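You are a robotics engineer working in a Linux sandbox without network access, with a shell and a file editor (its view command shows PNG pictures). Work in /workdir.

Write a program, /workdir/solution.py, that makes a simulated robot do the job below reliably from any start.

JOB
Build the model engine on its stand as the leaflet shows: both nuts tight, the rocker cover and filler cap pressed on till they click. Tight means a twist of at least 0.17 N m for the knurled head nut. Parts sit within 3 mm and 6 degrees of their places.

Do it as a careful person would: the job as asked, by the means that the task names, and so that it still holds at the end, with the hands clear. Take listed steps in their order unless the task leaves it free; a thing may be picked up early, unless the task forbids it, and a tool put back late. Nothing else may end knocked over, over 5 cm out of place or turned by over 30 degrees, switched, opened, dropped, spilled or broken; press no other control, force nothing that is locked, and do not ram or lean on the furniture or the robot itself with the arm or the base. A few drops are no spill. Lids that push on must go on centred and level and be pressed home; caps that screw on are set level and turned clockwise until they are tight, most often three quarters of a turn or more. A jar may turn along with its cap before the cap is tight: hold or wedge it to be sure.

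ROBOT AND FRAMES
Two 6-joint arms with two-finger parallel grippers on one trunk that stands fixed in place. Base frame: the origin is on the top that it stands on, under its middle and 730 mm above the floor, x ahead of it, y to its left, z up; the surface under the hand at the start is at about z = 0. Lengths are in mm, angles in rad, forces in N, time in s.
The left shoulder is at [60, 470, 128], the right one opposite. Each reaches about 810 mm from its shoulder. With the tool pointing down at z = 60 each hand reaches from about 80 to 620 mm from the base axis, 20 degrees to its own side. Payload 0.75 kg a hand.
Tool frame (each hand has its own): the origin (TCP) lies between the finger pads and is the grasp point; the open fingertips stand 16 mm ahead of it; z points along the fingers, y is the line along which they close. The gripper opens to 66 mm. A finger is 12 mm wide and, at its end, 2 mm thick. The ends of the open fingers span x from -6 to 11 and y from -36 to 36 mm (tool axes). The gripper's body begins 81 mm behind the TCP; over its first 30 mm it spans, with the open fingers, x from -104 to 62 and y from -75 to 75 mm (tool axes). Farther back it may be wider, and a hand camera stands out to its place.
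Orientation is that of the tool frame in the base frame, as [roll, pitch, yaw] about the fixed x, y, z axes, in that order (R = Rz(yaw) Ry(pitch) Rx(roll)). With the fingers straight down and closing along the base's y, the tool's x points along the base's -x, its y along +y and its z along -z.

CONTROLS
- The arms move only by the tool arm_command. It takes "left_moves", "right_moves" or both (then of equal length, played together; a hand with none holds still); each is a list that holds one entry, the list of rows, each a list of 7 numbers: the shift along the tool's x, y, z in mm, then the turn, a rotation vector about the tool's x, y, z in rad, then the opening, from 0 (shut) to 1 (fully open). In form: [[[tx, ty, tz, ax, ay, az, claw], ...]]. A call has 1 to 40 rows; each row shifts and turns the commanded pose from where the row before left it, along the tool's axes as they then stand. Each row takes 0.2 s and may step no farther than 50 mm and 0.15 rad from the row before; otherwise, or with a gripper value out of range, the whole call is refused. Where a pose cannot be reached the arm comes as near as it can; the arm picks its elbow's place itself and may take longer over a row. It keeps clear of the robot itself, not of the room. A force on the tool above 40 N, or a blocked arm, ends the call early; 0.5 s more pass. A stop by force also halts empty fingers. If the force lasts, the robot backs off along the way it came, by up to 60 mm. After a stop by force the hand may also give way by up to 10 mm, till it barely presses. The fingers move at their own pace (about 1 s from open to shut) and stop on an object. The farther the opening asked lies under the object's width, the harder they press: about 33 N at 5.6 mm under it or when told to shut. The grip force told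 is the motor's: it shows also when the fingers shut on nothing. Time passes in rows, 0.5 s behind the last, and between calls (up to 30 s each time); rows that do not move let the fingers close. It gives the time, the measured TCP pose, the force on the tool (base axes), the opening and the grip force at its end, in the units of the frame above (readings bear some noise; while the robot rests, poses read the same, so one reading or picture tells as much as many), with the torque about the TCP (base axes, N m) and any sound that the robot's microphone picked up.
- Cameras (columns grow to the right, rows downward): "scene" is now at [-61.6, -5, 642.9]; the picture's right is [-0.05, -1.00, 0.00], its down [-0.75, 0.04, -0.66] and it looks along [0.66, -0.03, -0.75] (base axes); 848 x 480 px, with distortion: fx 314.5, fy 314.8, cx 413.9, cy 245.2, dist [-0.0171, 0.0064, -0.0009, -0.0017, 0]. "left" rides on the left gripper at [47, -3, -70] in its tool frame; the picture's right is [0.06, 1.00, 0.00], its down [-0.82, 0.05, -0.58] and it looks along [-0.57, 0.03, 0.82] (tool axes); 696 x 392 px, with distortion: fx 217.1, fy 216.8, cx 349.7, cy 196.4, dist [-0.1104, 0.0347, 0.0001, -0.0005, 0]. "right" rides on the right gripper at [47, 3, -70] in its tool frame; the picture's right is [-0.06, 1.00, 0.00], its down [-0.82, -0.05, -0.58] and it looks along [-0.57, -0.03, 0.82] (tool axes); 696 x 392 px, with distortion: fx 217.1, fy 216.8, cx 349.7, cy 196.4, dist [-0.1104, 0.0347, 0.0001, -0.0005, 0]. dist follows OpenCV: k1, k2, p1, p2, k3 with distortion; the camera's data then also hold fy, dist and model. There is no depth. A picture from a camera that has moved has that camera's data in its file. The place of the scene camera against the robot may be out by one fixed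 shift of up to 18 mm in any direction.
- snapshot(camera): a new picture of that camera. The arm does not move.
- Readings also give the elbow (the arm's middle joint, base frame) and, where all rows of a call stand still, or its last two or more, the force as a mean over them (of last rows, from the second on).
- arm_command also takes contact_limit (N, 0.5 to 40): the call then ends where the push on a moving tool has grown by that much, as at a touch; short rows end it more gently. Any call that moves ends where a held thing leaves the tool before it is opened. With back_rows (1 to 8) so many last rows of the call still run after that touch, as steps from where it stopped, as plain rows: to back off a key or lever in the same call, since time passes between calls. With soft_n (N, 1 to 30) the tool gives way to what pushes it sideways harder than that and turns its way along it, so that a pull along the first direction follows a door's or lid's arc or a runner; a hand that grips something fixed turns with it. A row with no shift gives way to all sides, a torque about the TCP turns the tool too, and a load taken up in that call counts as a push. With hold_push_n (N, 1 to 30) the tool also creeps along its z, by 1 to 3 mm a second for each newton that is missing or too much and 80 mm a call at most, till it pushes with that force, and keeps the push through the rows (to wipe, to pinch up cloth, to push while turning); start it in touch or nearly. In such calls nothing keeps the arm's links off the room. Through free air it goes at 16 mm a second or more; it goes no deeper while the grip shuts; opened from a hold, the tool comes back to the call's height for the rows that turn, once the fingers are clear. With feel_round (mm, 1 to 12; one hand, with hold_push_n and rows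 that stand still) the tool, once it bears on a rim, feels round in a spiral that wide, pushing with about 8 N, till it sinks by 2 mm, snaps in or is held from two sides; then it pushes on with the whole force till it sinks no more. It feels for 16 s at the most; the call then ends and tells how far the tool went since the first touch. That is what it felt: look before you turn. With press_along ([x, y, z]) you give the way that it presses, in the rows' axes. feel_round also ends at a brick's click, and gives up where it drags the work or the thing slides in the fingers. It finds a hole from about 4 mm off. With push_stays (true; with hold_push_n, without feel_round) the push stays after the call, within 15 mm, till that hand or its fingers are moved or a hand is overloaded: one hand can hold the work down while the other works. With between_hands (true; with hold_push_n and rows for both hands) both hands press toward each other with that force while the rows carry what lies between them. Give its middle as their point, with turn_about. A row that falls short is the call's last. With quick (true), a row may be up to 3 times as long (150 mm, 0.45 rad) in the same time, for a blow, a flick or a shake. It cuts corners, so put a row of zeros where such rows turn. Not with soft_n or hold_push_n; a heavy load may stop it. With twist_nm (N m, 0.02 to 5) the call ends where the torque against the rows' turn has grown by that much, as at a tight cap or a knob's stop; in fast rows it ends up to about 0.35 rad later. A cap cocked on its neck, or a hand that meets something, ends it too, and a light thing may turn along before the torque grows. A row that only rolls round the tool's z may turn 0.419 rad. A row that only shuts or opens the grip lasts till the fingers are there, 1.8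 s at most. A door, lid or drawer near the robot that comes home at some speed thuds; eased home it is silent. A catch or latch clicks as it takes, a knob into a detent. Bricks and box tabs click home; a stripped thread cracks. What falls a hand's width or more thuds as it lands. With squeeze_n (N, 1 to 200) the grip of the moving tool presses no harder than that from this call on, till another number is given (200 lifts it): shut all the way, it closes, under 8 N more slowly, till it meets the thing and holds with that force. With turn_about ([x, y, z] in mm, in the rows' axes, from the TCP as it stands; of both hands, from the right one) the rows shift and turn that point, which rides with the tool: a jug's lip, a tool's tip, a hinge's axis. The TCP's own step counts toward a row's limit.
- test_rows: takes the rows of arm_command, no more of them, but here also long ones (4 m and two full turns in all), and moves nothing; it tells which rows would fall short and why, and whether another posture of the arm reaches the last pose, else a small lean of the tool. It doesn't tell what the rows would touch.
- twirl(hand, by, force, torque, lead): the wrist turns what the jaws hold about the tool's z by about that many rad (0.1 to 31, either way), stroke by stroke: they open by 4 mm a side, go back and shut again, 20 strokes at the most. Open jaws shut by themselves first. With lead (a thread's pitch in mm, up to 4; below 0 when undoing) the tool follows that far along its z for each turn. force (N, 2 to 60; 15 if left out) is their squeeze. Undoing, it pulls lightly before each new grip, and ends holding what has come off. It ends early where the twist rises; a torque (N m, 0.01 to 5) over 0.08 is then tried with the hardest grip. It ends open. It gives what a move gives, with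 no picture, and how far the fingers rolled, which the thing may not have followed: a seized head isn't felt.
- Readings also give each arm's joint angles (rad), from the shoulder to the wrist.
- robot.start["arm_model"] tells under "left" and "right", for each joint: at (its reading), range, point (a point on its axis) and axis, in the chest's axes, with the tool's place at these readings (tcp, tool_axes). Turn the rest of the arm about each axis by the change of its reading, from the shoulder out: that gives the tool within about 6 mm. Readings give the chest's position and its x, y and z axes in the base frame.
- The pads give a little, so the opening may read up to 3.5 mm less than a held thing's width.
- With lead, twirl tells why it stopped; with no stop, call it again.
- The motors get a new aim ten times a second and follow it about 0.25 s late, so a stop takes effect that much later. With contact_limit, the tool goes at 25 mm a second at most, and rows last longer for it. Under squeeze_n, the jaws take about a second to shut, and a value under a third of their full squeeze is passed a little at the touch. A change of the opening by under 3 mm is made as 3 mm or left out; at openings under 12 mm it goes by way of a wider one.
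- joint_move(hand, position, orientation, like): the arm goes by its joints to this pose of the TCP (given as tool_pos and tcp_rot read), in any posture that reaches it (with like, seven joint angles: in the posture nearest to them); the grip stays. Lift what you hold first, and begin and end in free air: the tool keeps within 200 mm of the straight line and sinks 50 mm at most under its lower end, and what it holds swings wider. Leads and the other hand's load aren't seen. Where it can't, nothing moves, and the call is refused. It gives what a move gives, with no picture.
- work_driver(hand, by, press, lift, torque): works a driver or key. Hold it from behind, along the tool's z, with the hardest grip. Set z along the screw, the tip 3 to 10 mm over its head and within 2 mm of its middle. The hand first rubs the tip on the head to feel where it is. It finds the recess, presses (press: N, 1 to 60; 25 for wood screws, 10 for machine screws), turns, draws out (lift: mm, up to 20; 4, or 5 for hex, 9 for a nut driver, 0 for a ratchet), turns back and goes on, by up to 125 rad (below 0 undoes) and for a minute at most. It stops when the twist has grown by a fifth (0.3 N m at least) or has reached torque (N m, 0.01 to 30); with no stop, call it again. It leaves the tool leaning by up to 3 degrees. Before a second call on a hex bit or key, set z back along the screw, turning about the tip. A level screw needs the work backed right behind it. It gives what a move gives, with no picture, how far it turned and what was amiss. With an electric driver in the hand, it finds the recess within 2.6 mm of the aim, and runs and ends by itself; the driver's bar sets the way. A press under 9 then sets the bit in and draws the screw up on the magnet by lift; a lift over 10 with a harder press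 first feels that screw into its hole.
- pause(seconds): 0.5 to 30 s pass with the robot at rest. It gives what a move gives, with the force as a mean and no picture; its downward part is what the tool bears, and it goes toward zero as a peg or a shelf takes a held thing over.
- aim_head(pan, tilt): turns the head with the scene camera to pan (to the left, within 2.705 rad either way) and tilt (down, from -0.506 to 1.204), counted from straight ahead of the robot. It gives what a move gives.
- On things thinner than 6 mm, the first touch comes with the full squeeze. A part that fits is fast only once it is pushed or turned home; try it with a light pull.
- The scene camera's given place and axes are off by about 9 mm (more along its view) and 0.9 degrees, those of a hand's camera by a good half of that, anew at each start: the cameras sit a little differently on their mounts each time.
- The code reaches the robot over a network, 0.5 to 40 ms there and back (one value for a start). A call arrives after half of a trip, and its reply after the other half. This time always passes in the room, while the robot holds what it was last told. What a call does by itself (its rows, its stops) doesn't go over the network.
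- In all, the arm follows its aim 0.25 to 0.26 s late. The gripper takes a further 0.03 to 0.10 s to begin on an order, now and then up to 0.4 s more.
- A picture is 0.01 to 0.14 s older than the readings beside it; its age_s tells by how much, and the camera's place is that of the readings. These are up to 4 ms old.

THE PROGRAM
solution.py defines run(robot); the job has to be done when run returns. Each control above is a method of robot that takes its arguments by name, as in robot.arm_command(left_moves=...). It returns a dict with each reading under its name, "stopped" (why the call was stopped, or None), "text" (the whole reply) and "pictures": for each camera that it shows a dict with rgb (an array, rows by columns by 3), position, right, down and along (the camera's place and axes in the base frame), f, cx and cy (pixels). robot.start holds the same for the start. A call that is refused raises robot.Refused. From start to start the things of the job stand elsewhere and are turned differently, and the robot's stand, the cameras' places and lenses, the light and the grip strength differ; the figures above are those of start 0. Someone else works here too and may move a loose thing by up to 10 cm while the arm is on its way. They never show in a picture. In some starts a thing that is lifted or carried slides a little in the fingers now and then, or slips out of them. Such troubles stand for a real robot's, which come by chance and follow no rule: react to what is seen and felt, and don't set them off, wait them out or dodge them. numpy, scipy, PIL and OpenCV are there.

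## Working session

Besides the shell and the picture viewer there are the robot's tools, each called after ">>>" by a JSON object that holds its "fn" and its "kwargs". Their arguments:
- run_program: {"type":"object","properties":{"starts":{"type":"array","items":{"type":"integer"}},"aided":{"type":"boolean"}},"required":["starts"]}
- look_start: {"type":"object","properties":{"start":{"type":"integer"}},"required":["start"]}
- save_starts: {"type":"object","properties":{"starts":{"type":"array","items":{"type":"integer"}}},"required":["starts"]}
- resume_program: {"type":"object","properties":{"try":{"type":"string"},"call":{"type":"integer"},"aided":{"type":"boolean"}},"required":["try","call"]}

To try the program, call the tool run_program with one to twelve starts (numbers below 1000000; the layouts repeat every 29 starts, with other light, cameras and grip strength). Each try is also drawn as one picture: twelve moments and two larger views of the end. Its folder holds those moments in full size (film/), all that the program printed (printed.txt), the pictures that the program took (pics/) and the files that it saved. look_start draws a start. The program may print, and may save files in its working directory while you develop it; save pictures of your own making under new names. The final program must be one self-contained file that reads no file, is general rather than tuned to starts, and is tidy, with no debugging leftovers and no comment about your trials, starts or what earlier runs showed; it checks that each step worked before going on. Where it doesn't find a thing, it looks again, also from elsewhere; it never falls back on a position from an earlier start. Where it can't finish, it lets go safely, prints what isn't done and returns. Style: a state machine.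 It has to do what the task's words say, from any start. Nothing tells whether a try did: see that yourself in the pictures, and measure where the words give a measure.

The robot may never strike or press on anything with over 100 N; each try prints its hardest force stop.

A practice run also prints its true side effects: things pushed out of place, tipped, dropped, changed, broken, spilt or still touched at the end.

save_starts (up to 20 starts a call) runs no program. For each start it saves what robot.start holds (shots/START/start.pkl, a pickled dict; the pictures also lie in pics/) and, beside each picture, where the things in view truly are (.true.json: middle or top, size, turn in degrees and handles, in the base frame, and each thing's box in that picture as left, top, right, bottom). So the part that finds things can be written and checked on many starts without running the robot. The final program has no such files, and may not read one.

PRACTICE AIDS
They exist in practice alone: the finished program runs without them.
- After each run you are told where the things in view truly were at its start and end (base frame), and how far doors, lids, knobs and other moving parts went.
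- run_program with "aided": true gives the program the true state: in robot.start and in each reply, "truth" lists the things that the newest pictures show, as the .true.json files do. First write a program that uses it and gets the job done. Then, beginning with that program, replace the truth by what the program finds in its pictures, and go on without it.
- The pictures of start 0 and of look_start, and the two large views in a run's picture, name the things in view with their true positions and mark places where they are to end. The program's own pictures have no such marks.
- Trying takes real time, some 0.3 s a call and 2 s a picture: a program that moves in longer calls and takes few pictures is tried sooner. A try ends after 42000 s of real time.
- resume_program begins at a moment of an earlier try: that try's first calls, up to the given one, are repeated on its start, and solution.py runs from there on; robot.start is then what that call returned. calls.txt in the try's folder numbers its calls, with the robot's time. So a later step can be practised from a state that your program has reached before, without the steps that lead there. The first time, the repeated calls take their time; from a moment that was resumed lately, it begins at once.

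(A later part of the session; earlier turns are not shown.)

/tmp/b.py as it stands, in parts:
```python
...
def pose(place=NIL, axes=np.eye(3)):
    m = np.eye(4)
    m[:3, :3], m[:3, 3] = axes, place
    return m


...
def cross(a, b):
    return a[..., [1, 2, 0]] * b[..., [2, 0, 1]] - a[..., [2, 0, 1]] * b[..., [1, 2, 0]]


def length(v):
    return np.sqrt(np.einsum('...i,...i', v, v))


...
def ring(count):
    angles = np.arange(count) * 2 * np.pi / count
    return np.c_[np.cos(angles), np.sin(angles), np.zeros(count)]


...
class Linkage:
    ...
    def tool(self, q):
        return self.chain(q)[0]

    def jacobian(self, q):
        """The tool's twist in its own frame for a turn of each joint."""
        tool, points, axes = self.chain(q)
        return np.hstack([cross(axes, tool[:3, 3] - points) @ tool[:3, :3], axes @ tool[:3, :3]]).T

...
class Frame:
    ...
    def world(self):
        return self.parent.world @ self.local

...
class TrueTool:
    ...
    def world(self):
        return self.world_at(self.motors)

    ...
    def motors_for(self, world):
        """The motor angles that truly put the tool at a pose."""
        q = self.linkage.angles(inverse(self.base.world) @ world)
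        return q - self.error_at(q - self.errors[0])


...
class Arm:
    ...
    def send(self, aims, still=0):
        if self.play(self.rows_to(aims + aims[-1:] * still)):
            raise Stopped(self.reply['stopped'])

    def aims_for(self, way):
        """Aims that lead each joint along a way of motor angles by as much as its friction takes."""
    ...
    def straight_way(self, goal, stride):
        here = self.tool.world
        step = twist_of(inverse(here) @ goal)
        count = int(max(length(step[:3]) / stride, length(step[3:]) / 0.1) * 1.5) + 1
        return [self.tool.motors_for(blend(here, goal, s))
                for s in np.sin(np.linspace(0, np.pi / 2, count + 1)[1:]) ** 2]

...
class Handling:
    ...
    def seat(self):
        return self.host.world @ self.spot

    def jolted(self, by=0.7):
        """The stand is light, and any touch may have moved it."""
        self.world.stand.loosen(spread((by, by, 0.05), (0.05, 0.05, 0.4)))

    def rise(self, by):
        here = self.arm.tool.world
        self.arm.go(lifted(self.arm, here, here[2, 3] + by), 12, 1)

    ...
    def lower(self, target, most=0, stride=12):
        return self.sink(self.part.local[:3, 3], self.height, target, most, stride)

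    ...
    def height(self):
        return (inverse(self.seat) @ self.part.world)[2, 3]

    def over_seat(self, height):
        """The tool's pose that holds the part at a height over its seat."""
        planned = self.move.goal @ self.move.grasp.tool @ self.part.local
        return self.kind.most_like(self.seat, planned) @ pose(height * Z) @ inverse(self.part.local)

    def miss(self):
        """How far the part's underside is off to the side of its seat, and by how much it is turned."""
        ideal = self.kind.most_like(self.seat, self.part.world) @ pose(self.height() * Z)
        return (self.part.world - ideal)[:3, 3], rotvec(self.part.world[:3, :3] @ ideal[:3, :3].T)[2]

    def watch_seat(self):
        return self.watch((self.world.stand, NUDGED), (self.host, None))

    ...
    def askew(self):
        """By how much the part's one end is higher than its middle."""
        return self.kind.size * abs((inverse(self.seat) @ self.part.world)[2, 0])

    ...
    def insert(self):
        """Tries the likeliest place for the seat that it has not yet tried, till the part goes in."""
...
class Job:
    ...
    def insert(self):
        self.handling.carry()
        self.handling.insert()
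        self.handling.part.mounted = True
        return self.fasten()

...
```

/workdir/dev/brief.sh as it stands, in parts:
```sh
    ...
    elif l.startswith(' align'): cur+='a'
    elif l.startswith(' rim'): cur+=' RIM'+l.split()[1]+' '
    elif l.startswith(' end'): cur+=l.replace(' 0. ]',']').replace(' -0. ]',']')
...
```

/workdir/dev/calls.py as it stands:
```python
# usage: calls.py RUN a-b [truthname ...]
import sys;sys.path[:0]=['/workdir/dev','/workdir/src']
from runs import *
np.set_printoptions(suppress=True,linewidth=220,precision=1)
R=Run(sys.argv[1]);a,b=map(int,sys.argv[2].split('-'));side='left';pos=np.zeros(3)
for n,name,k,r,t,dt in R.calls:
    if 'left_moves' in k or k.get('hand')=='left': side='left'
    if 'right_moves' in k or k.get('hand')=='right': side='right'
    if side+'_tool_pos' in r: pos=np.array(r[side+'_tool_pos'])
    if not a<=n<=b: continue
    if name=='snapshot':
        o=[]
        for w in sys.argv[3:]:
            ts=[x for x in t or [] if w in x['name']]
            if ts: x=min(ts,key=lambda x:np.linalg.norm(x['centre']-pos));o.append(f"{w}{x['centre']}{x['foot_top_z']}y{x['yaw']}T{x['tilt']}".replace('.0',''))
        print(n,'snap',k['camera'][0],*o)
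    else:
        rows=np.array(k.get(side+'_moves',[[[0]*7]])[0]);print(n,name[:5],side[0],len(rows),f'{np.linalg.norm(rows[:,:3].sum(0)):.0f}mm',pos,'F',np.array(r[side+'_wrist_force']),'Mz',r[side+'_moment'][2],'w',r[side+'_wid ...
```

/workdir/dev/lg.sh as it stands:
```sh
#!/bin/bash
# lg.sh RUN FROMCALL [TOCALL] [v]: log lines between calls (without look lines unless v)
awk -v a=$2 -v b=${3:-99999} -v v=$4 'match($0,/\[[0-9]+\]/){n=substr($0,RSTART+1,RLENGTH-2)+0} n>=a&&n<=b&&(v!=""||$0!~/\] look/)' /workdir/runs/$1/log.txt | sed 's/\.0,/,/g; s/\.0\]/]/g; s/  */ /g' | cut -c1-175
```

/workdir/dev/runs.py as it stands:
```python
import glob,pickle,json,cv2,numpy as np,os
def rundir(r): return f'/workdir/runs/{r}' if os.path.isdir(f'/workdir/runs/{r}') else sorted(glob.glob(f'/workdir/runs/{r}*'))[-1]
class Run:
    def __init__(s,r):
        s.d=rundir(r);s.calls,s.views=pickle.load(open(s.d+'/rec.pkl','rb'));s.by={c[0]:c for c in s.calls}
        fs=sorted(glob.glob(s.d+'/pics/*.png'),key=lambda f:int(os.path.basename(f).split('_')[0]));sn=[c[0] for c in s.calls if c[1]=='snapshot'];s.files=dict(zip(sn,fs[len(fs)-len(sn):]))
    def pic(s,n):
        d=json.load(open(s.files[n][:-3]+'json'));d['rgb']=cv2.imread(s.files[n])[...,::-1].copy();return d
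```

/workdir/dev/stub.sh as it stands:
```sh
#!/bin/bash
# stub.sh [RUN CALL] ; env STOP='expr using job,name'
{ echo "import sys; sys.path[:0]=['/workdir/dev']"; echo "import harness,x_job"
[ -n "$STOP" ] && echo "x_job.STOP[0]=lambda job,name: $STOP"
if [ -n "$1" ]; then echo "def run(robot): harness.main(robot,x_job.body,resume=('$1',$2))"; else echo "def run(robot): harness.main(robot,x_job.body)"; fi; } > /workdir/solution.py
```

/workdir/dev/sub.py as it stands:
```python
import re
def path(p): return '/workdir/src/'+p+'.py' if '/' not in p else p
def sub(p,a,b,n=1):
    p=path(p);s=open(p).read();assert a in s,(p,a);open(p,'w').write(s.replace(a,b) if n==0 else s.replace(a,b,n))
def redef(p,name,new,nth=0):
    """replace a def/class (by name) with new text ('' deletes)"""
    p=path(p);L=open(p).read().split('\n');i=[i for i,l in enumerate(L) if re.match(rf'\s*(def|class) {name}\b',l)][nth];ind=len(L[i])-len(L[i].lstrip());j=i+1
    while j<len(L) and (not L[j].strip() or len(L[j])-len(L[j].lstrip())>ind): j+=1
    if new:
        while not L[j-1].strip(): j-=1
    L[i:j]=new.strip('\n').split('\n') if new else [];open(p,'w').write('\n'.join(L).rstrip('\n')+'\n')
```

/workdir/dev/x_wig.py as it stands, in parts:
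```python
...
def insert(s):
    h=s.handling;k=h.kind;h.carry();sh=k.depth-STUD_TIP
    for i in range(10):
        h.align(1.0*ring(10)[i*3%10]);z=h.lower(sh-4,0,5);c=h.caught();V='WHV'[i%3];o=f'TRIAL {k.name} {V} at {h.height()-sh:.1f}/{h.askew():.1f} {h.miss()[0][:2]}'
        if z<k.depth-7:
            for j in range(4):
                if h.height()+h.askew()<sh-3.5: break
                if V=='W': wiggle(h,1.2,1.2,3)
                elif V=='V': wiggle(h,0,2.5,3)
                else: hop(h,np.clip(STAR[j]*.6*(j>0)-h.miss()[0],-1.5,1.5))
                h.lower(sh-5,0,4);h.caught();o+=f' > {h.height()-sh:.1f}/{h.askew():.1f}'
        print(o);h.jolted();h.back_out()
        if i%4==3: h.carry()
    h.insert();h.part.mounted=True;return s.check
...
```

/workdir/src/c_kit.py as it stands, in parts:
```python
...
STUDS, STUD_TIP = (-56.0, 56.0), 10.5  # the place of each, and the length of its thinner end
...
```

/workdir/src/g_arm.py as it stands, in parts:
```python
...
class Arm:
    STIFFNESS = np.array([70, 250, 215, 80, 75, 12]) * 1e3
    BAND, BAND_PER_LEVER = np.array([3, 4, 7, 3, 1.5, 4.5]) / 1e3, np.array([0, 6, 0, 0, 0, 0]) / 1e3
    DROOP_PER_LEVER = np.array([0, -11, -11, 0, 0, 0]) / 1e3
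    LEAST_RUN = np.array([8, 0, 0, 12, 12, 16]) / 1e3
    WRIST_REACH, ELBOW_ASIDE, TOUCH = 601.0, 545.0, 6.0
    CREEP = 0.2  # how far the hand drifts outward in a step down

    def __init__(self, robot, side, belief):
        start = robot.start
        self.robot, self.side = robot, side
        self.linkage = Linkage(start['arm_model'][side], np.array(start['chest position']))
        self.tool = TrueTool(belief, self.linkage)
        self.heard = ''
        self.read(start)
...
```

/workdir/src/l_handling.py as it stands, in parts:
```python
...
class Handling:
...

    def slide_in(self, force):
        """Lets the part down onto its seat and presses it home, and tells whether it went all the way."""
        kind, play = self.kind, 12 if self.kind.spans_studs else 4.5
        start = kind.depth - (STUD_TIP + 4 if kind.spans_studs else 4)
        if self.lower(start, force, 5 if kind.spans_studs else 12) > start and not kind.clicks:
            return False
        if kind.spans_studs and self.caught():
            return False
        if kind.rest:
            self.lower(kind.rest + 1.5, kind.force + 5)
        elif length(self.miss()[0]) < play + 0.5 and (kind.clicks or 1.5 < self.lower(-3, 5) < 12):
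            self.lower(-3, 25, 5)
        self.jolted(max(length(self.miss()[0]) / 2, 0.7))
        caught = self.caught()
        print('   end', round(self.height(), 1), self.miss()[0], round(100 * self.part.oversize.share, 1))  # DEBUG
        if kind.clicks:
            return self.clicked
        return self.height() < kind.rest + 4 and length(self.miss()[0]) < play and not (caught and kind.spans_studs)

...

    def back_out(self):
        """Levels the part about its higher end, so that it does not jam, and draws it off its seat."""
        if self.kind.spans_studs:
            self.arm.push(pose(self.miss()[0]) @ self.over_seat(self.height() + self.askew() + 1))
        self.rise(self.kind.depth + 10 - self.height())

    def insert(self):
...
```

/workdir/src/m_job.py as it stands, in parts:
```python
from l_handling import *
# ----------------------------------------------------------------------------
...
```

```bash
cd /workdir && cat > /tmp/e.py <<'E'
import sys; sys.path.insert(0,'dev')
from sub import *
redef('g_arm','push','''
    def lead_for(self, force, point):
        """By how much the aim has to lead the joints for a force at a point of the tool."""
        force = self.tool.world[:3, :3].T @ force
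        return self.linkage.jacobian(self.motors).T @ np.r_[force, cross(point, force)] / self.STIFFNESS

    def push(self, goal, force=NIL, point=NIL):
        """Goes towards a pose as far as it can, with a force to spare."""
        self.send([aim + self.lead_for(force, point) for aim in self.aims_for(self.straight_way(goal, 6))], 1)

    def wiggle(self, shift, point):
        """Pushes on by a short shift, and on the way presses a point of the tool lightly to each side in turn."""
        sides = np.vstack([ring(8)[np.arange(8) * 3 % 8], NIL])
        way = [self.tool.motors_for(pose(self.WIGGLE * side + share * shift) @ self.tool.world)
               for side, share in zip(sides, np.linspace(0.4, 1, len(sides)))]
        aims = [aim + self.lead_for(self.WIGGLE_FORCE * side, point) for aim, side in zip(self.aims_for(way), sides)]
        self.send(list(np.repeat(aims, 2, axis=0)))
''')
sub('g_arm',"    CREEP = 0.2 ","    WIGGLE, WIGGLE_FORCE = 1.2, 1.2\n    CREEP = 0.2 ")
redef('l_handling','slide_in','''
    def thread(self, force):
        """Works the part down over the tips of the studs, and tells whether it is past their shoulders."""
        shoulder = self.kind.depth - STUD_TIP
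        self.lower(self.kind.depth - 4.5, force, 5)
        for _ in range(6):
            self.watch_seat()
            print('   thread', round(self.height() - shoulder, 1), round(self.askew(), 1), self.miss()[0])  # DEBUG
            if not shoulder - 5 < self.upper_end() < self.kind.depth - 3:
                break
            if self.askew() > 2.5:
                self.level()
            self.arm.wiggle(-4.5 * self.seat[:3, 2], self.part.local[:3, 3])
        return self.upper_end() < shoulder - 5

    def slide_in(self, force):
        """Lets the part down onto its seat and presses it home, and tells whether it went all the way."""
        kind, play = self.kind, 12 if self.kind.spans_studs else 4.5
        started = self.thread(force) if kind.spans_studs else self.lower(kind.depth - 4, force) <= kind.depth - 4
        if not started and not kind.clicks:
            return False
        if kind.rest:
            self.lower(kind.rest + 1.5, kind.force + 5)
        elif length(self.miss()[0]) < play + 0.5 and (kind.clicks or 1.5 < self.lower(-3, 5) < 12):
            self.lower(-3, 25, 5)
        self.jolted(max(length(self.miss()[0]) / 2, 0.7))
        self.watch_seat()
        print('   end', round(self.height(), 1), self.miss()[0], round(self.askew(), 1))  # DEBUG
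        if kind.clicks:
            return self.clicked
        if kind.name == 'gasket':
            return self.height() < kind.rest + 8
        return self.height() < kind.rest + 4 and length(self.miss()[0]) < play and self.askew() < 6
''')
redef('l_handling','caught','''
    def upper_end(self):
        return self.height() + self.askew()

    def level(self):
        """A part that is held back at one end tips in the fingers, and would jam on the studs."""
        self.arm.push(pose(self.miss()[0]) @ self.over_seat(self.upper_end() + 1))
''')
redef('l_handling','back_out','''
    def back_out(self):
        if self.kind.spans_studs:
            self.level()
        self.rise(self.kind.depth + 10 - self.height())
''')
E
python3 /tmp/e.py; sed -n 290,399p src/c_kit.py
```

```text
    s.sleeve([6], 20, GREY)
    return s


TIP, WIDEST = 16.5, 66.0
FINGER_TIP = np.array([[8.5, 0.3, 17.1], [-1.5, 0.0, 16.2]])
FINGER_ROOT = np.array([[18.6, 25.5, -36.5], [-25.4, 6.7, -49.2]])
FINGER_WINDOW = np.array([[5.3, 4.9, -20.9], [9.5, 6.9, -43.0], [21.8, 7.2, -55.8], [2.8, 6.9, -55.9]])


def fingers_shape(width):
    """The outlines of both fingers in the tool frame, as their own camera sees them."""
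    s = Shape()
    for a, b, count in ((FINGER_ROOT[0], FINGER_TIP[0], 24), (*FINGER_TIP, 6), (FINGER_TIP[1], FINGER_ROOT[1], 24),
                        (*FINGER_WINDOW[:2], 8), (*FINGER_WINDOW[2:], 8)):
        a, b = a + Y * width / 2, b + Y * width / 2
        s.line(a, b, count, DARK)
        s.line(b * (1, -1, 1), a * (1, -1, 1), count, DARK)
    return s


def finger_points(width, side, back=0.0):
    """Points over one finger, which widens and thickens from its tip; back widens it away from the camera."""
    depth, across, through = lattice(np.r_[0:20:4, 20:64:7, 95], np.linspace(0, 1, 5), np.linspace(0, 1, 3)).T
    low, high = np.maximum(-1.5 - back - 0.365 * depth, -27), np.interp(depth, (0, 53, 66), (8.5, 18.6, 28))
    inner, outer = 0.1 * depth, np.interp(depth, (0, 54), (2, 26))
    return np.c_[low + (high - low) * across, side * (width / 2 + inner + (outer - inner) * through), TIP - depth]


def palm_shape():
    """The gripper behind its fingers: rail, camera, bracket and wrist."""
    s = Shape()
    s.box(-38, 30, -77, 77, -102, -78)
    s.box(30, 62, -13, 13, -90, -66)
    s.box(-106, -38, -24, 24, -138, -95)
    s.box(-36, 36, -36, 36, -225, -102)
    return s


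@cache
def hand_points(width):
    return np.vstack([finger_points(width, -1, 3), finger_points(width, 1, 3), palm_shape().filling(14)])


@dataclass(eq=False)
class Kind:
    """What there is to know of one sort of part."""
    name: str
    shape: Shape
    height: float
    ways: int               # in how many turns about z it looks the same
    width: float = 0        # between the fingers
    pinch: float = 0        # the height at which they take it
    lowest: float = 0       # how far down its side their tips may reach
    host: str = ''          # what it goes onto
    seats: tuple = ()       # its places there
    depth: float = 0        # how far it slides in
    rest: float = 0         # how far over its seat it is let go
    force: float = 0        # how hard it may be pushed to make it start
    clicks: bool = False
    squeeze: float = 200
    lying: Shape = None
    sunk: Shape = None

    @cached_property
    def size(self):
        return length(self.shape.corners[:, :2]).max()

    @property
    def spans_studs(self):
        return self.size > STUDS[1]

    def shape_at(self, world):
        return self.lying if self.lying and abs(world[2, 2]) < 0.7 else self.shape

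    @cached_property
    def alike(self):
        return [spin(2 * np.pi * i / self.ways) for i in range(self.ways)]

    def most_like(self, world, model):
        """Of the poses that look the same as a given one, the nearest to a model."""
        if self.ways == ROUND:
            return pose(world[:3, 3], rot(swing(model[:3, 2], world[:3, 2])) @ model[:3, :3])
        return max((world @ turn for turn in self.alike), key=lambda m: m[:3, 0] @ model[:3, 0])


def on_studs(height, xs=(0,)):
    return dict(host='stand', seats=tuple((x, 0, height) for x in xs), depth=STUD_TOP - height)


ROUND = 24
KINDS = [  # in the order of the leaflet
    Kind('radiator', radiator_shape(), 90, 2, 56, 79, 74, 'stand', ((-97, 0, BASE_TOP),), 10.3, force=10),
    Kind('oil filter', filter_shape(), 34, ROUND, 20, 25, 20, 'stand', ((-52, -42, BASE_TOP),), 10.6, force=20),
    Kind('block', block_shape(), 42, 2, 52, 31, 21, **on_studs(DECK_TOP)),
    Kind('piston', piston_shape(), 24, ROUND, 20, 16, 11, 'block', tuple((x, 0, 17) for x in BORES), 25, rest=15,
         force=20, lying=lying_piston_shape(), sunk=crown_shape()),
    Kind('gasket', gasket_shape(), 1.5, 2, 52, 0.7, -5, **on_studs(BLOCK_TOP), rest=12, squeeze=12),
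    Kind('head', head_shape(), 27, 1, 23, 24, 20.5, **on_studs(GASKET_TOP)),
    Kind('nut', nut_shape(), 14, ROUND, 23, 9, 3, **on_studs(HEAD_TOP, STUDS), rest=6.3),
    Kind('rocker cover', cover_shape(), 17, 2, 34, 9, 3, 'head', ((0, 0, 20),), 7, clicks=True),
    Kind('filler cap', cap_shape(), 14, ROUND, 17, 7, 3, 'rocker cover', ((0, 0, 17),), 6, clicks=True),
    Kind('exhaust stack', stack_shape(), 60, ROUND, 18, 33, 25, 'head', ((28, -38.5, 15.5),), 11.5,
         force=20, lying=lying_stack_shape()),
    Kind('air cleaner', cleaner_shape(), 18, ROUND, 41, 8, 3, 'head', ((0, 44, 28),), 10, force=20),
]
STAND = Kind('stand', stand_shape(), 60, 1, 52, 42, 36)
BOARD = Kind('board', board_shape(), BOARD_TOP, 2)
LEAFLET = Kind('leaflet', leaflet_shape(), 256, 1)
PALM, FIXTURES, ROBOT = palm_shape(), fixtures_shape(), robot_shape()
```

```bash
cd /workdir && OMP_NUM_THREADS=1 python3 dev/t_plan.py 26 | tail -3; python3 dev/build.py final /tmp/b.py; STOP="job.setbacks>=3" dev/stub.sh
```

```text
26
lines 2712 unused [] long []
```

>>> {"fn": "run_program", "kwargs": {"starts": [145,118], "aided": true}}

```text
start 145: the program ran to its end; ended at 1004 s after 1004 calls; force stops 0; side effects: none; picture: runs/034_start145/film.png
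truly, at the start (base frame, mm): engine display stand middle [251.0, -35.0, 70.0], turned 23.0 degrees; model engine block middle [455.0, 153.0, 30.0], turned -90.0 degrees; model piston middle [228.0, 156.0, 21.0], turned -90.0 degrees; model piston middle [249.0, 97.0, 21.0], turned 94.0 degrees; model piston middle [537.0, 340.0, 12.0], turned -63.0 degrees; model piston middle [295.0, 154.0, 21.0], turned 113.0 degrees; model head gasket middle [370.0, 153.0, 19.0], turned -90.0 degrees; model cylinder head middle [439.0, -264.0, 28.0], turned -90.0 degrees; model air cleaner middle [488.0, -399.0, 18.0], turned -121.0 degrees; model exhaust stack middle [334.0, -250.0, 39.0], turned -57.0 degrees; model radiator core middle [430.0, 271.0, 54.0], turned -90.0 degrees; model oil filter middle [199.0, 209.0, 26.0], turned 88.0 degrees; knurled head nut middle [214.0, -359.0, 16.0], turned 41.0 degrees; knurled head nut middle [317.0, -192.0, 16.0], turned -154.0 degrees; model rocker cover middle [300.0, -396.0, 21.0], turned 31.0 degrees; model filler cap middle [253.0, -299.0, 16.0], turned 89.0 degrees
truly, at the end (base frame, mm): engine display stand middle [255.0, -41.0, 70.0], turned 19.0 degrees; model engine block middle [263.0, -38.0, 74.0], turned 19.0 degrees; model piston middle [298.0, -25.0, 82.0], turned -174.0 degrees; model piston middle [275.0, -34.0, 76.0], turned 56.0 degrees; model piston middle [227.0, -50.0, 82.0], turned -89.0 degrees; model piston middle [251.0, -42.0, 75.0], turned 165.0 degrees; model head gasket middle [263.0, -38.0, 96.0], turned -161.0 degrees; model cylinder head middle [262.0, -34.0, 116.0], turned 19.0 degrees; model air cleaner middle [249.0, 4.0, 134.0], turned -66.0 degrees; model exhaust stack middle [302.0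, -64.0, 143.0], turned -39.0 degrees; model radiator core middle [171.0, -69.0, 70.0], turned 19.0 degrees; model oil filter middle [227.0, -95.0, 42.0], turned 134.0 degrees; knurled head nut middle [209.0, -56.0, 124.0], turned 64.0 degrees; knurled head nut middle [316.0, -20.0, 124.0], turned -176.0 degrees; model rocker cover middle [263.0, -37.0, 129.0], turned 19.0 degrees; model filler cap middle [263.0, -37.0, 141.0], turned 128.0 degrees
LEFT []

start 118: the program ran to its end; ended at 624 s after 699 calls; force stops 0; side effects: none; picture: runs/034_start118/film.png
truly, at the start (base frame, mm): engine display stand middle [261.0, -163.0, 69.0], turned -6.0 degrees; model engine block middle [477.0, 165.0, 30.0], turned -90.0 degrees; model piston middle [207.0, 18.0, 21.0], turned 165.0 degrees; model piston middle [232.0, -45.0, 21.0], turned -72.0 degrees; model piston middle [223.0, 285.0, 21.0], turned -176.0 degrees; model piston middle [271.0, 306.0, 21.0], turned 178.0 degrees; model head gasket middle [392.0, 165.0, 19.0], turned -90.0 degrees; model cylinder head middle [461.0, -252.0, 28.0], turned -90.0 degrees; model air cleaner middle [295.0, -361.0, 18.0], turned 63.0 degrees; model exhaust stack middle [387.0, -274.0, 39.0], turned 19.0 degrees; model radiator core middle [452.0, 283.0, 54.0], turned -90.0 degrees; model oil filter middle [264.0, 108.0, 26.0], turned 72.0 degrees; knurled head nut middle [396.0, -458.0, 7.0], turned -106.0 degrees; knurled head nut middle [336.0, -281.0, 16.0], turned 149.0 degrees; model rocker cover middle [210.0, -301.0, 21.0], turned -17.0 degrees; model filler cap middle [470.0, -378.0, 16.0], turned 121.0 degrees
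truly, at the end (base frame, mm): engine display stand middle [245.0, -104.0, 69.0], turned -27.0 degrees; model engine block middle [251.0, -107.0, 73.0], turned -27.0 degrees; model piston middle [285.0, -124.0, 82.0], turned -135.0 degrees; model piston middle [218.0, -90.0, 81.0], turned -145.0 degrees; model piston middle [263.0, -113.0, 74.0], turned 174.0 degrees; model piston middle [240.0, -101.0, 74.0], turned -152.0 degrees; model head gasket middle [251.0, -108.0, 109.0], turned -27.0 degrees; model cylinder head middle [461.0, -252.0, 28.0], turned -90.0 degrees; model air cleaner middle [295.0, -361.0, 18.0], turned 63.0 degrees; model exhaust stack middle [387.0, -274.0, 39.0], turned 19.0 degrees; model radiator core middle [165.0, -63.0, 67.0], turned 153.0 degrees; model oil filter middle [187.0, -121.0, 40.0], turned 92.0 degrees; knurled head nut middle [396.0, -458.0, 7.0], turned -106.0 degrees; knurled head nut middle [336.0, -281.0, 16.0], turned 149.0 degrees; model rocker cover middle [210.0, -301.0, 21.0], turned -17.0 degrees; model filler cap middle [470.0, -378.0, 16.0], turned 121.0 degrees
LEFT ['head', 'nut', 'nut', 'rocker cover', 'filler cap', 'exhaust stack', 'air cleaner'] the head is out of reach
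```

```bash
cd /workdir && sed -i "s/    elif l.startswith(' rim')/    elif l.startswith(' thread'): cur+=' t'+'\/'.join(l.split()[1:3])\n    elif l.startswith(' rim')/" dev/brief.sh; dev/brief.sh 034_start145; dev/brief.sh 034_start118
```

```text
++++++ SEARCH[27,t56]i+i+ii+i+i+i+i+i+i+i+
[71] adiator l1.2 [0,0] aa end -0.7 [0.7 -0.2] 0.1 |0.74
[136]  filter l3.4 [8,8]  SET_DOWN[147,t157]
[155]  filter r2.1 [20,20] aa end -0.3 [0.3 1.] 0.2 |0.95
[188] block l1.7 [0,0] aaa t9.3/0.2 RIM-1.2 aaa t5.2/0.2 t1.9/0.0 t-3.5/0.3 t-9.4/0.5 end 0.8 [0.1 -0.6] 0.4 |0.94
[283] piston l0.6 [0,0] aaa end 15.9 [-0. -0.1] 0.1 |0.97
[344] piston l0.6 [0,0] aaa end 15.6 [0.3 -0.5] 0.2 |0.93
[392] piston l0.6 [0,0] a end 15.3 [-0. -0.1] 0.1 |0.97
[448] piston l2.0 [20,20] aaa end 14.1 [0.4 0.4] 0.2 |0.95
[490] gasket l0.8 [0,0] aaa t11.5/0.2 RIM1.0 aaa t4.7/0.5 t1.6/0.1 t-3.1/2.9 t-4.2/0.9 t-8.7/1.0 end 8.8 [-0.5 0.3] 1.1 |0.79
[568] head r0.7 [0,0] a t6.4/0.2 t-0.2/0.1 t-7.9/0.6 end 1.3 [-0.5 1.1] 0.6 |0.8
[682] nut r0.7 [0,0] aa end 7.0 [0.5 -0.6] 0.0.,.,.,.,.,.,., STOP[754] the torque grew by th, T0.23,0.23,0.26,0.27] |0.69
[773] nut r0.7 [0,0] a end 6.7 [0.1 -0.2] 0.1.,,,.,.,,,,,.,,.,,,,.,,,,., STOP[857] the torque grew by th,,, T0.14,0.19,0.26,0.26] |0.72
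[887] r cover r0.8 [0,0] aa SNAP end 0.5 [-0.2 -0.] 0.3 |0.86
[917] ler cap r0.5 [0,1] aaa SNAP end 0.3 [0.2 0.] 0.2 |0.88
[948] t stack r0.5 [0,0] aa end 0.7 [0.6 1.8] 0.1 |0.67
[978] cleaner r0.6 [0,0] a end -1.5 [-0.2 1.1] 0.5 |0.45 FINISH[1003,t1000]
The engine is built.
END 1004 1004.0 2929 54
++++++ SEARCH[27,t57]i+i+i+i+i+ii+i+ii+ii+i+
[148] adiator l1.1 [0,0]  SET_DOWN[160,t162]
[167] adiator r5.4 [9,9]  DRAG[177,t184]
[182] adiator r2.9 [9,9]  DRAG[191,t201]
[208] adiator l1.6 [0,1] aa end 0.4 [-0.1 -0.] 0.1 |0.79
[259]  filter r2.4 [20,20] aa end 0.5 [0.7 1.2] 0.3 |0.67
[301] block l3.6 [40,40]  SET_DOWN[313,t298]
[330] block r0.7 [0,1] a t4.3/0.3 t1.5/0.8 t-2.1/0.8 t-6.0/0.9 end 0.2 [-0.7 0.5] 0.2 |0.91
[417] piston r0.9 [0,1] a end 15.4 [1.1 0.1] 0.2 |0.99
[458] piston l1.6 [20,20] aa end 15.0 [0.3 -0.5] 0.1 |0.85
[513] piston l1.7 [20,21] aaa end 14.4 [0.6 -1.1] 0.0 |0.93
[589] piston r0.8 [0,1] aaaa end 15.8 [-0.4 -0.1] 0.1 |0.97
[637] gasket l2.7 [20,21] aaaa t5.2/0.2 t-0.1/0.2 t-2.9/1.6 t-6.1/6.3 t-4.8/4.3 t-9.5/0.8 end 15.6 [-0.3 -3.5] 10.5 |0.93[0.3 -1.1 15.3 -1.4 8.4 0.5] !!the head is out of reach RECOVER[692,t615] SEARCH[692,t615]+ !!the head is out of reach RECOVER[696,t620] SEARCH[696,t620]+ !!the head is out of reach RECOVER[699,t623]
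STOPPED BY TEST
Given up (the head is out of reach). Not done: head, nut, nut, rocker cover, filler cap, exhaust stack, air cleaner
END 699 622.9 1229 53
```

```bash
cd /workdir && cat src/j_plan.py
```

```text
from i_finding import *
# ----------------------------------------------------------------------------
# Room for the hand, and ways through the air
# ----------------------------------------------------------------------------

PARKED = {'left': pose((270, 380, 230), DOWN), 'right': pose((300, -400, 230), DOWN)}


class Relief:
    """The height of everything on the table, in cells of 1 mm, widened by several margins."""

    CORNER, CELLS = np.array([-100.0, -700.0]), (850, 1400)
    MARGINS = (1, 3, 7, 14)
    CLUTTER, MAST = lattice((250, 400), (-700, 700), [150]), 55 * ring(12) + 700 * Z

    def __init__(self, world, *without, reserved=()):
        board = [lattice(*np.outer(BOARD_HALF, (-1, 1)), [BOARD_TOP]), self.CLUTTER] + FIXTURES.pieces()
        pieces = [apply(world.board.world, corners) for corners in board] + ROBOT.pieces() + [self.MAST, *reserved]
        pieces += [apply(part.world, corners) for part in {world.stand, world.leaflet, *world.present()} - {*without}
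                   for corners in part.kind.shape.pieces()]
        heights = np.zeros(self.CELLS, np.int16)
        for corners in sorted(pieces, key=lambda corners: corners[:, 2].max()):
            hull = cv2.convexHull((corners[:, 1::-1] - self.CORNER[::-1]).round().astype(np.int32))
            cv2.fillConvexPoly(heights, hull, round(corners[:, 2].max()))
        self.maps = [cv2.dilate(heights, cv2.getStructuringElement(cv2.MORPH_ELLIPSE, (2 * m + 1,) * 2))
                     for m in self.MARGINS]

    def cells(self, points):
        cells = np.clip((points[..., :2] - self.CORNER + 0.5).astype(int), 0, np.array(self.CELLS) - 1)
        return cells[..., 0], cells[..., 1]

    def room(self, points, shyness=1.0):
        """The widest margin that the points keep; shyness is the share of it that they need below them too."""
        cells = self.cells(points)
        for margin, heights in zip(self.MARGINS[::-1], self.maps[::-1]):
            if (points[..., 2] - shyness * margin > heights[cells] - 0.6).all():
                return margin
        return 0

    def clearance(self, points):
        """How far points lie from the nearest thing that stands on the board or the table."""
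        return cv2.distanceTransform((self.maps[0] <= BOARD_TOP).astype(np.uint8), cv2.DIST_L2, 5)[self.cells(points)]


def awkwardness(arm, relief, tool, rise, points):
    """A cost for working at a pose and coming to it from above; infinite where that can't be done."""
    if tool[2, 2] > -0.6 or abs(tool[2, 1]) > 0.35:
        return np.inf
    strain = arm.strain(pose(rise * Z) @ tool)
    if strain > 1:
        return np.inf
    strain = max(strain, arm.strain(tool))
    room = relief.room(apply(tool, points) + 3 * Z, np.clip((TIP - points[:, 2] - 8) / 40, 0, 1))
    if strain > 1 or not room:
        return np.inf
    return 2 * strain ** 2 + 3 / room + 0.1 * abs(arm.tool.motors_for(tool)[5]) + 3 * abs(tool[2, 1])


def lifted(arm, tool, height=0):
    """The pose raised to a height, and drawn in towards the shoulder as far as it takes to reach it."""
    tool = pose(max(height - tool[2, 3], 0) * Z) @ tool
    wrist = apply(tool, -arm.linkage.links[2] * Z) - arm.linkage.shoulder
    beyond = length(wrist[:2]) - np.sqrt(max((arm.WRIST_REACH - 0.5) ** 2 - wrist[2] ** 2, 0))
    return pose(-max(beyond, 0) * unit(wrist * (1, 1, 0))) @ tool


def air_way(arm, relief, goal, points):
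    """Motor angles that go up as far as needed, across and down to the goal."""
    here, best = arm.tool.world, None
    lowest = min(here[2, 3], goal[2, 3], 300)
    if length((goal - here)[:2, 3]) > 40:
        lowest = max(lowest, 80 - (points @ here[2, :3]).min())
    for height in np.arange(lowest, 330, 25):
        up, over = lifted(arm, here, height), lifted(arm, goal, height)
        shares = np.linspace(0, 1, 6)
        rise = [arm.tool.motors_for(blend(here, up, s)) for s in shares]
        fall = [arm.tool.motors_for(blend(over, goal, s)) for s in shares]
        way = np.vstack([rise[:-1], np.linspace(rise[-1], fall[0], 50), fall[1:]])
        tools = np.array([arm.tool.world_at(q) for q in way])
        rooms = [relief.room(apply(tool, points)) for tool in tools[5:-5]]
        cost = np.mean(1 / (np.array(rooms) + 0.01)) + height / 5000
        if best is None or cost < best[0]:
            best = cost, way, tools
        if min(rooms) == relief.MARGINS[-1]:
            break
    _, way, tools = best
    steps = np.array([twist_of(inverse(a) @ b) for a, b in zip(tools, tools[1:])])
    rows = np.r_[0, np.cumsum(np.maximum(length(steps[:, :3]) / 40, length(steps[:, 3:]) / 0.13) + 1e-6)]
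    ticks = np.arange(int(rows[-1]) + 3)
    ticks = np.cumsum(np.minimum(np.minimum(ticks + 1, ticks[::-1] + 0.4), 2.4))
    return np.array([np.interp(ticks / ticks[-1] * rows[-1], rows, q) for q in way.T]).T


def fly(world, arm, goal):
    """Takes a hand, with what it holds, through the air to a pose."""
    held = next((part for part in world.present() if part.parent is arm.tool), None)
    points = hand_points(round(max(arm.width, arm.opening)))
    if held:
        points = np.vstack([points, apply(held.local, held.kind.shape.filling(10))])
    arm.follow(air_way(arm, Relief(world, held), goal, points), 1)


def park(world, but=None):
    for arm in world.arms:
        if arm is not but and length((arm.tool.world - PARKED[arm.side])[:3, 3]) > 45:
            fly(world, arm, PARKED[arm.side])


def viewpoint(world, place, lowest=85, unlike=(), subject=None):
    """An arm and a pose from which its camera sees a place from close by, and not from where it was seen before."""
    options, relief = [], Relief(world)
    screens = [(part.kind.shape, inverse(part.world)) for part in world.present()
               if part is not subject and length(part.middle - place) < 160]
    around = place + 12 * ring(6)
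    for arm in world.arms:
        for turn, lean, height in lattice((0, -50, 50, -100, 100, -140, 140), (0, 20, 35), lowest + np.r_[0, 30, 80]):
            axes = rot(bearing(place - arm.linkage.shoulder) * Z) @ rot(-lean * DEG * Y) @ rot(turn * DEG * Z) @ DOWN
            tool = lifted(arm, pose(place + height * Z - axes @ (-0.15 * height, 0, height) * (1, 1, 0), axes))
            eye = (tool @ arm.camera.local)[:3, 3]
            cost = awkwardness(arm, relief, tool, 0, hand_points(WIDEST) + 15 * Z) + length(eye - place) / 50
            cost += lean / 60 + length((tool - arm.tool.world)[:3, 3]) / 700 + abs(turn) / 300
            cost += sum(3 * shape.hides(apply(into, around), apply(into, eye), 0).mean() for shape, into in screens)
            cost += sum(5 * max(0.7 - length(unit(eye - place) - unit(old - place)), 0) for old in unlike)
            options.append((cost, arm, tool))
    options.sort(key=lambda option: option[0])
    return next(((arm, tool) for cost, arm, tool in options if cost < np.inf and arm.may_go(tool)), (None, None))


def visit(world, place, *focus, **how):
    """Looks at a place with a hand's camera; gives nothing where none can get there."""
    arm, tool = viewpoint(world, place, **how)
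    if arm:
        park(world, arm)
        arm.opening = WIDEST
        fly(world, arm, tool)
        return world.look(arm, *focus)


# ----------------------------------------------------------------------------
# Planning how to take a part and where to put it
# ----------------------------------------------------------------------------


@dataclass(eq=False)
class Grasp:
    tool: np.ndarray    # the tool's pose in the part's frame
    cost: float


def grasps_of(kind, leans):
    """The hand leans about the line of closing; beyond 30 degrees it takes a part by the very tips."""
    grasps = []
    for lean in np.multiply(leans, DEG):
        depth = (kind.pinch - kind.lowest - 5 * abs(np.sin(lean))) / np.cos(lean) if abs(lean) < 31 * DEG else 5.0
        tool = pose(kind.pinch * Z, DOWN @ rot(lean * Y)) @ pose((-2.5, 0, depth - TIP))
        grasps.append(Grasp(tool, 3 * abs(lean)))
    return grasps


def opening_for(kind):
    return min(kind.width + (10 if kind.name == 'head' else 14), WIDEST)


@dataclass
class Move:
    """A part's way from one pose to another in one grip."""
    cost: float = np.inf
    part: Part = None
    arm: Arm = None
    grasp: Grasp = None
    start: np.ndarray = None
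    goal: np.ndarray = None
    mounts: bool = False


def cheapest(moves):
    return min([Move(), *moves], key=lambda move: move.cost)


class Planner:
    def __init__(self, world, part, seat=None):
        self.world, self.part, self.kind, self.seat = world, part, part.kind, seat
        self.relief = Relief(world, part)
        self.grasps = grasps_of(part.kind, (0, 10, -10, 20, -20, 30, -30) + (40, -40) * (part.kind.ways == 2))

    def easiest(self, arm, grasp, choices, opening, rise):
        """Of some poses of the part, each with a cost of its own, the easiest in a grasp."""
        best = np.inf, None
        for cost, place in choices:
            if cost + 0.25 < best[0]:
                cost += awkwardness(arm, self.relief, place @ grasp.tool, rise, hand_points(opening))
                if cost < best[0] and arm.may_go(place @ grasp.tool):
                    best = cost, place
        return best

    def takings(self, start, grasps):
        """The ways to pick the part up from a pose."""
        if self.kind.ways == ROUND and abs(start[2, 2]) < 0.99:
            start = start @ spin(bearing(start[2]))
        choices = [(0, start @ turn) for turn in self.kind.alike]
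        for arm, grasp in product(self.world.arms, grasps):
            cost, place = self.easiest(arm, grasp, choices, opening_for(self.kind), 40)
            if cost < np.inf:
                yield Move(cost, self.part, arm, grasp, place)

    @cached_property
    def mountings(self):
        kind = self.kind
        choices = [(0, self.seat @ pose(kind.rest * Z) @ turn) for turn in kind.alike]
        return {(arm, grasp): self.easiest(arm, grasp, choices, kind.width + 7, kind.depth - kind.rest + 13)
                for arm, grasp in product(self.world.arms, self.grasps)}

    def direct(self, start):
        moves = []
        for move in self.takings(start, self.grasps):
            cost, goal = self.mountings[move.arm, move.grasp]
            moves.append(replace(move, cost=move.cost + cost + move.grasp.cost, goal=goal, mounts=True))
        return cheapest(moves)

    def free_places(self, reserved):
        places, relief = apply(self.world.board.world, BOARD_GRID), Relief(self.world, self.part, reserved=reserved)
        to_edge = (BOARD_HALF - np.abs(BOARD_GRID[:, :2])).min(1)
        room, chosen = np.minimum(relief.clearance(places), to_edge + 10) - self.kind.size, []
        while len(chosen) < 8 and room.max() > (28 if len(chosen) > 3 else 8):
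            chosen.append(places[room.argmax()])
            room[length(places - chosen[-1]) < 75] = 0
        return chosen

    def resting(self, place, tilt):
        """The part's poses at a place, with a tilt, for all headings."""
        axes = rot(tilt * Y)
        tilted = pose(-(self.kind.shape.corners @ axes.T)[:, 2].min() * Z - axes[0, 2] * self.kind.pinch * X, axes)
        return [pose(place) @ spin(heading * DEG) @ tilted for heading in range(0, 360, 15)]

    def set_down(self, takings, choices):
        choices, best = sorted(choices, key=lambda choice: choice[0]), Move()
        for move in takings:
            if move.cost < best.cost:
                cost, goal = self.easiest(move.arm, move.grasp, choices, opening_for(self.kind), 40)
                if goal is not None:
                    cost += sum(4 * (1 + (end @ move.grasp.tool)[2, 2]) for end in (move.start, goal))
                    best = cheapest([best, replace(move, cost=move.cost + cost, goal=goal)])
        return best

    def detour(self, *reserved):
        """A move that stands the part up where it can be mounted from, or else lays it where it can be stood up."""
        kind, places = self.kind, self.free_places(reserved)
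        round_grasps = grasps_of(kind, np.arange(-180, 180, 7.5))
        takings = list(self.takings(self.part.world, round_grasps if kind.ways == ROUND else self.grasps))
        foot = length(kind.shape.corners[kind.shape.corners[:, 2] < 1, :2]).min()
        slack = min(0.35 * np.arctan2(foot, kind.height / 2), 15 * DEG)
        upright = []
        for place in places:
            onward = self.direct(pose(place) @ spin(bearing(self.seat[:3, 0]))).cost
            for share in (0, 0.5, -0.5, 1, -1) if kind.ways == ROUND else [0]:
                upright += [(onward + 1.5 * abs(share) + length(place - self.part.middle) / 600, goal)
                            for goal in self.resting(place, share * slack)]
        move = self.set_down(takings, upright)
        if move.cost < 9 or kind.ways != ROUND:
            return move
        halfway = grasps_of(kind, (45, -45))
        lying = [(2 * cheapest(self.takings(goal, halfway)).cost, goal) for place in places
                 for goal in self.resting(place, 90 * DEG)]
        laid = self.set_down(takings, lying + [(cost, goal @ spin(np.pi)) for cost, goal in lying])
        return cheapest([move, replace(laid, cost=laid.cost + 6)])

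    def next_move(self):
        if tilt_of(self.part.world) < 7 * DEG:
            move = self.direct(self.part.world)
            if move.cost < 6 or self.kind.name in ('gasket', 'radiator'):
                return move
            return cheapest([move, self.detour()])
        return self.detour()


FINGERTIP = np.array([2.5, WIDEST / 2 + 2, TIP])


def piston_push(world, mouth):
    """An arm, its axes and the fingertip with which it can go down a bore."""
    relief, options = Relief(world), []
    for arm, side, lean, heading in product(world.arms, (-1, 1), (0, 12, -12), range(0, 360, 15)):
        tip, axes = FINGERTIP * (1, side, 1), mouth[:3, :3] @ rot(heading * DEG * Z) @ DOWN @ rot(lean * DEG * Y)
        tool = pose(mouth[:3, 3] - axes @ tip, axes)
        travel = twist_of(inverse(arm.tool.world) @ tool)
        cost = awkwardness(arm, relief, pose(5 * Z) @ tool, 25, hand_points(WIDEST)) + abs(lean) / 10
        options.append((cost + length(travel[:3]) / 400 + length(travel[3:]) / 8, arm, axes, tip))
    cost, arm, axes, tip = min(options, key=lambda option: option[0])
    return arm if cost < np.inf else None, axes, tip


def over_nut(seat, roll):
    """The tool's pose for turning a nut, with the fingertips about as high as the valve gear."""
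    return seat @ pose((6 + TIP) * Z) @ spin(roll) @ pose(NIL, DOWN)


def outward(arm, seat):
    return bearing(seat[:3, 3] - arm.linkage.shoulder) - bearing(seat[:3, 0])


def turning_strain(arm, seat):
    return arm.strain(pose(10 * Z) @ over_nut(seat, outward(arm, seat)))


class StandPlanner:
    """Plans a small shift of the stand, where the large parts and the nuts could not be reached on it otherwise."""

    SHIFTS, TURNS = np.vstack([r * ring(24) for r in (20, 30, 42, 60, 80)]), (0, 12, -12, 24, -24, 36, -36)
    BULK, SUPPORTS = STAND.shape.filling(10), np.vstack([0.9 * STAND.shape.corners[:8:2], NIL])

    def __init__(self, world):
        self.world, self.start, self.needs = world, world.stand.world, []
        self.small = [part for part in world.present() if part.kind.ways == ROUND]
        self.relief = Relief(world, world.stand, *self.small)
        for part in world.present():
            if part.kind.host == 'stand' and part.kind.ways != ROUND:
                planner, over = Planner(world, part), pose(part.kind.seats[0]) @ pose((part.kind.depth + 15) * Z)
                self.needs.append([(move.arm, over @ turn @ move.grasp.tool) for turn in part.kind.alike
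                                   for move in planner.takings(part.world, planner.grasps)])

    def strain(self, place):
        nuts = [min(turning_strain(arm, place @ pose((x, 0, HEAD_TOP))) for arm in self.world.arms) for x in STUDS]
        return max(nuts + [min(arm.strain(place @ tool) for arm, tool in need) for need in self.needs if need])

    def stays_level(self, place):
        """Neither its feet nor its middle may come up to the board's edge, from either side."""
        before, after = (np.array([self.world.edge_near(point)[1] for point in apply(end, self.SUPPORTS)])
                         for end in (self.start, place))
        return (after * np.sign(before) > np.minimum(np.abs(before), (12, 12, 12, 12, 40)) - 1).all()

    def swept(self, place):
        return np.vstack([apply(blend(self.start, place, share), self.BULK) for share in (0.5, 1)])

    def in_the_way(self, place):
        swept = self.swept(place)[:, None, :2]
        return [part for part in self.small if length(part.middle - place[:3, 3]) < 200
                and length(swept - apply(part.world, part.kind.shape.corners)[:, :2]).min() < 9]

    def next_move(self, bearable):
        """The shift, or first the move of a small part that is in its way; none while the strain is bearable."""
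        world, now, choices = self.world, self.strain(self.start), []
        if now < bearable:
            return Move()
        for shift, turn in product(self.SHIFTS, self.TURNS):
            goal = pose(self.start[:3, 3] + shift, rot(turn * DEG * Z) @ self.start[:3, :3])
            room = self.stays_level(goal) and self.relief.room(self.swept(goal) + 6 * Z, 0)
            if room >= 7 and (after := self.strain(goal)) < min(now - 0.1, 0.9):
                choices.append((4 * after ** 2 + length(shift) / 40 + abs(turn) / 25 + 7 / room
                                + 3 * (len(self.in_the_way(goal)) + (length(shift) > 45) + (abs(turn) > 25)), goal))
        planner = Planner(world, world.stand)
        planner.relief = Relief(world)
        takings = list(planner.takings(self.start, planner.grasps))
        planner.relief = self.relief
        move = planner.set_down(takings, choices)
        if move.arm and (obstacles := self.in_the_way(move.goal)):
            return Planner(world, obstacles[0], move.goal @ pose(STUD_TOP * Z)).detour(self.swept(move.goal))
        return move
```

```bash
cd /workdir && dev/lg.sh 034_start118 668 692 v; python3 dev/calls.py 034_start118 670-692 gasket | cut -c1-200
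```

```text
 [668] look l gasket:175,0.89,0.1 cover:120,0.90,0.1
 align [0. 0. 0.] [1. 0.5 0. ] 0.2 5.7
 [670] look l gasket:175,0.87,0.2 cover:120,0.93,0.4
 align [0. 0. 0.] [ 0.1 -0.8 0. ] -0.3 4.7
 sink 5.0 F0 -> 35.8 [ 0.4 -1.3 0. ] [ 3.8 -11. 1.4]
 sink 5.0 F0 -> 30.9 [ 0.7 -1.4 0. ] [ 2.9 -11.5 1. ]
 sink 3.0 F0 -> 30.0 [ 0.4 -1.5 0. ] [ 2.5 -9.9 1.7]
 [674] look l gasket:165,0.88,0.2 cover:120,0.90,0.4
 thread 5.2 0.2 [ 0.6 -1.5 0. ]
 [676] look l gasket:165,0.89,1.0 cover:120,0.90,0.2
 thread -0.1 0.2 [ 0.5 -1.9 0. ]
 [678] look l gasket:166,0.91,2.3 cover:120,0.92,0.2
 thread -2.9 1.6 [ 0.5 -1.8 0. ]
 [680] look l gasket:168,0.90,5.8 cover:120,0.87,0.2
 thread -6.1 6.3 [ 0. -2.2 0. ]
 [683] look l gasket:168,0.90,5.4 cover:105,0.87,0.2
 thread -4.8 4.3 [ 0.1 -3.1 0. ]
 [686] look l gasket:168,0.90,2.3 cover:98,0.88,0.8
 thread -9.5 0.8 [ 0.3 -4.4 0. ]
 sink 3.5 F0 -> 15.1 [ 0.2 -4.5 0. ] [ 0.5 -3.1 2.7]
 sink 3.6 F5 -> 15.4 [ 0.6 -3.7 0. ] [ 0.4 -0.2 6.9]
 [689] look l gasket:169,0.91,1.4 cover:98,0.88,0.6
 end 15.6 [-0.3 -3.5 0. ] 10.5
== [690] t=613 real=1215 CHECK gasket me [ 249.4 -103.7 94. ] z93.3 y152.6 T1.4 | true [251, -108, 109] [100, 119] y-27.0 T7
 [692] look l stand:81,0.35,1.5! gasket:185,0.93,3.4 cover:120,0.90,0.9
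 share 0.93
 seated True [ 0.3 -1.1 15.3 -1.4 8.4 0.5]
 seated True [ 0.3 -1.1 15.3 -1.4 8.4 0.5]
== [692] t=615 real=1217 CHOOSE head 
Setback: the head is out of reach
== [692] t=615 real=1218 RECOVER head 
== [692] t=615 real=1218 SEARCH head 
 ADOPT head 0.81 True me [ 459.1 -248.8 22.5] z9.0 y-89.7 T0.0 | true [461, -252, 28] [9, 47] y-90.0 T0
670 snap l gasket[251, -107, 134][131, 136]y-28T1
671 arm_c l 3 4mm [ 246.8 -106.4  142.1] F [  3.8 -11.    1.4] Mz 0.0 w 51.8  
672 arm_c l 3 4mm [ 247.2 -106.4  137.2] F [  2.9 -11.5   1. ] Mz -0.04 w 51.8  
673 arm_c l 2 3mm [ 247.  -106.5  136.3] F [ 2.5 -9.9  1.7] Mz 0.02 w 51.8  
674 snap l gasket[252, -108, 124][121, 127]y-28T2
675 arm_c l 18 3mm [ 247.3 -106.6  130.9] F [ 2.3 -9.7  1.6] Mz 0.03 w 51.8  
676 snap l gasket[252, -108, 119][116, 121]y-28T1
677 arm_c l 18 6mm [ 247.4 -106.6  127.6] F [ 2.7 -9.9  2. ] Mz 0.17 w 51.8  
678 snap l gasket[252, -108, 116][111, 120]y-28T3
679 arm_c l 18 3mm [ 247.6 -106.9  124.5] F [ 1.3 -7.   1.9] Mz 0.12 w 51.8  
680 snap l gasket[251, -108, 113][104, 121]y-28T7
681 arm_c l 3 6mm [ 249.1 -109.6  128.3] F [-2.8 10.4 -1.8] Mz 0.01 w 51.8  
682 arm_c l 18 6mm [ 249.2 -109.9  126.6] F [ 1.5 -8.9  2.7] Mz 0.16 w 51.8  
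683 snap l gasket[251, -109, 114][107, 121]y-27T5
684 arm_c l 3 7mm [ 250.5 -111.2  128.7] F [ 0.8 -2.4 -0.1] Mz 0.15 w 51.8  
685 arm_c l 18 7mm [ 249.3 -112.9  122.9] F [ 0.7 -4.3 -1.2] Mz 0.05 w 51.8  
686 snap l gasket[251, -108, 109][108, 110]y-27T0
687 arm_c l 2 5mm [ 249.7 -112.6  122.7] F [ 0.5 -3.1  2.7] Mz -0.05 w 51.8  
688 arm_c l 2 11mm [ 250.1 -111.7  123. ] F [ 0.4 -0.2  6.9] Mz 0.05 w 51.8  
689 snap l gasket[251, -108, 109][100, 119]y-27T7
690 arm_c l 2 7mm [ 250.9 -114.4  115.4] F [ 2.4 -8.7 -0.4] Mz -0.09 w 59.6  
691 arm_c l 8 48mm [245.2 -93.1 161.2] F [ 1.4 -1.9 -0.9] Mz -0.09 w 59.6  
692 snap l gasket[251, -108, 109][100, 119]y-27T7
```

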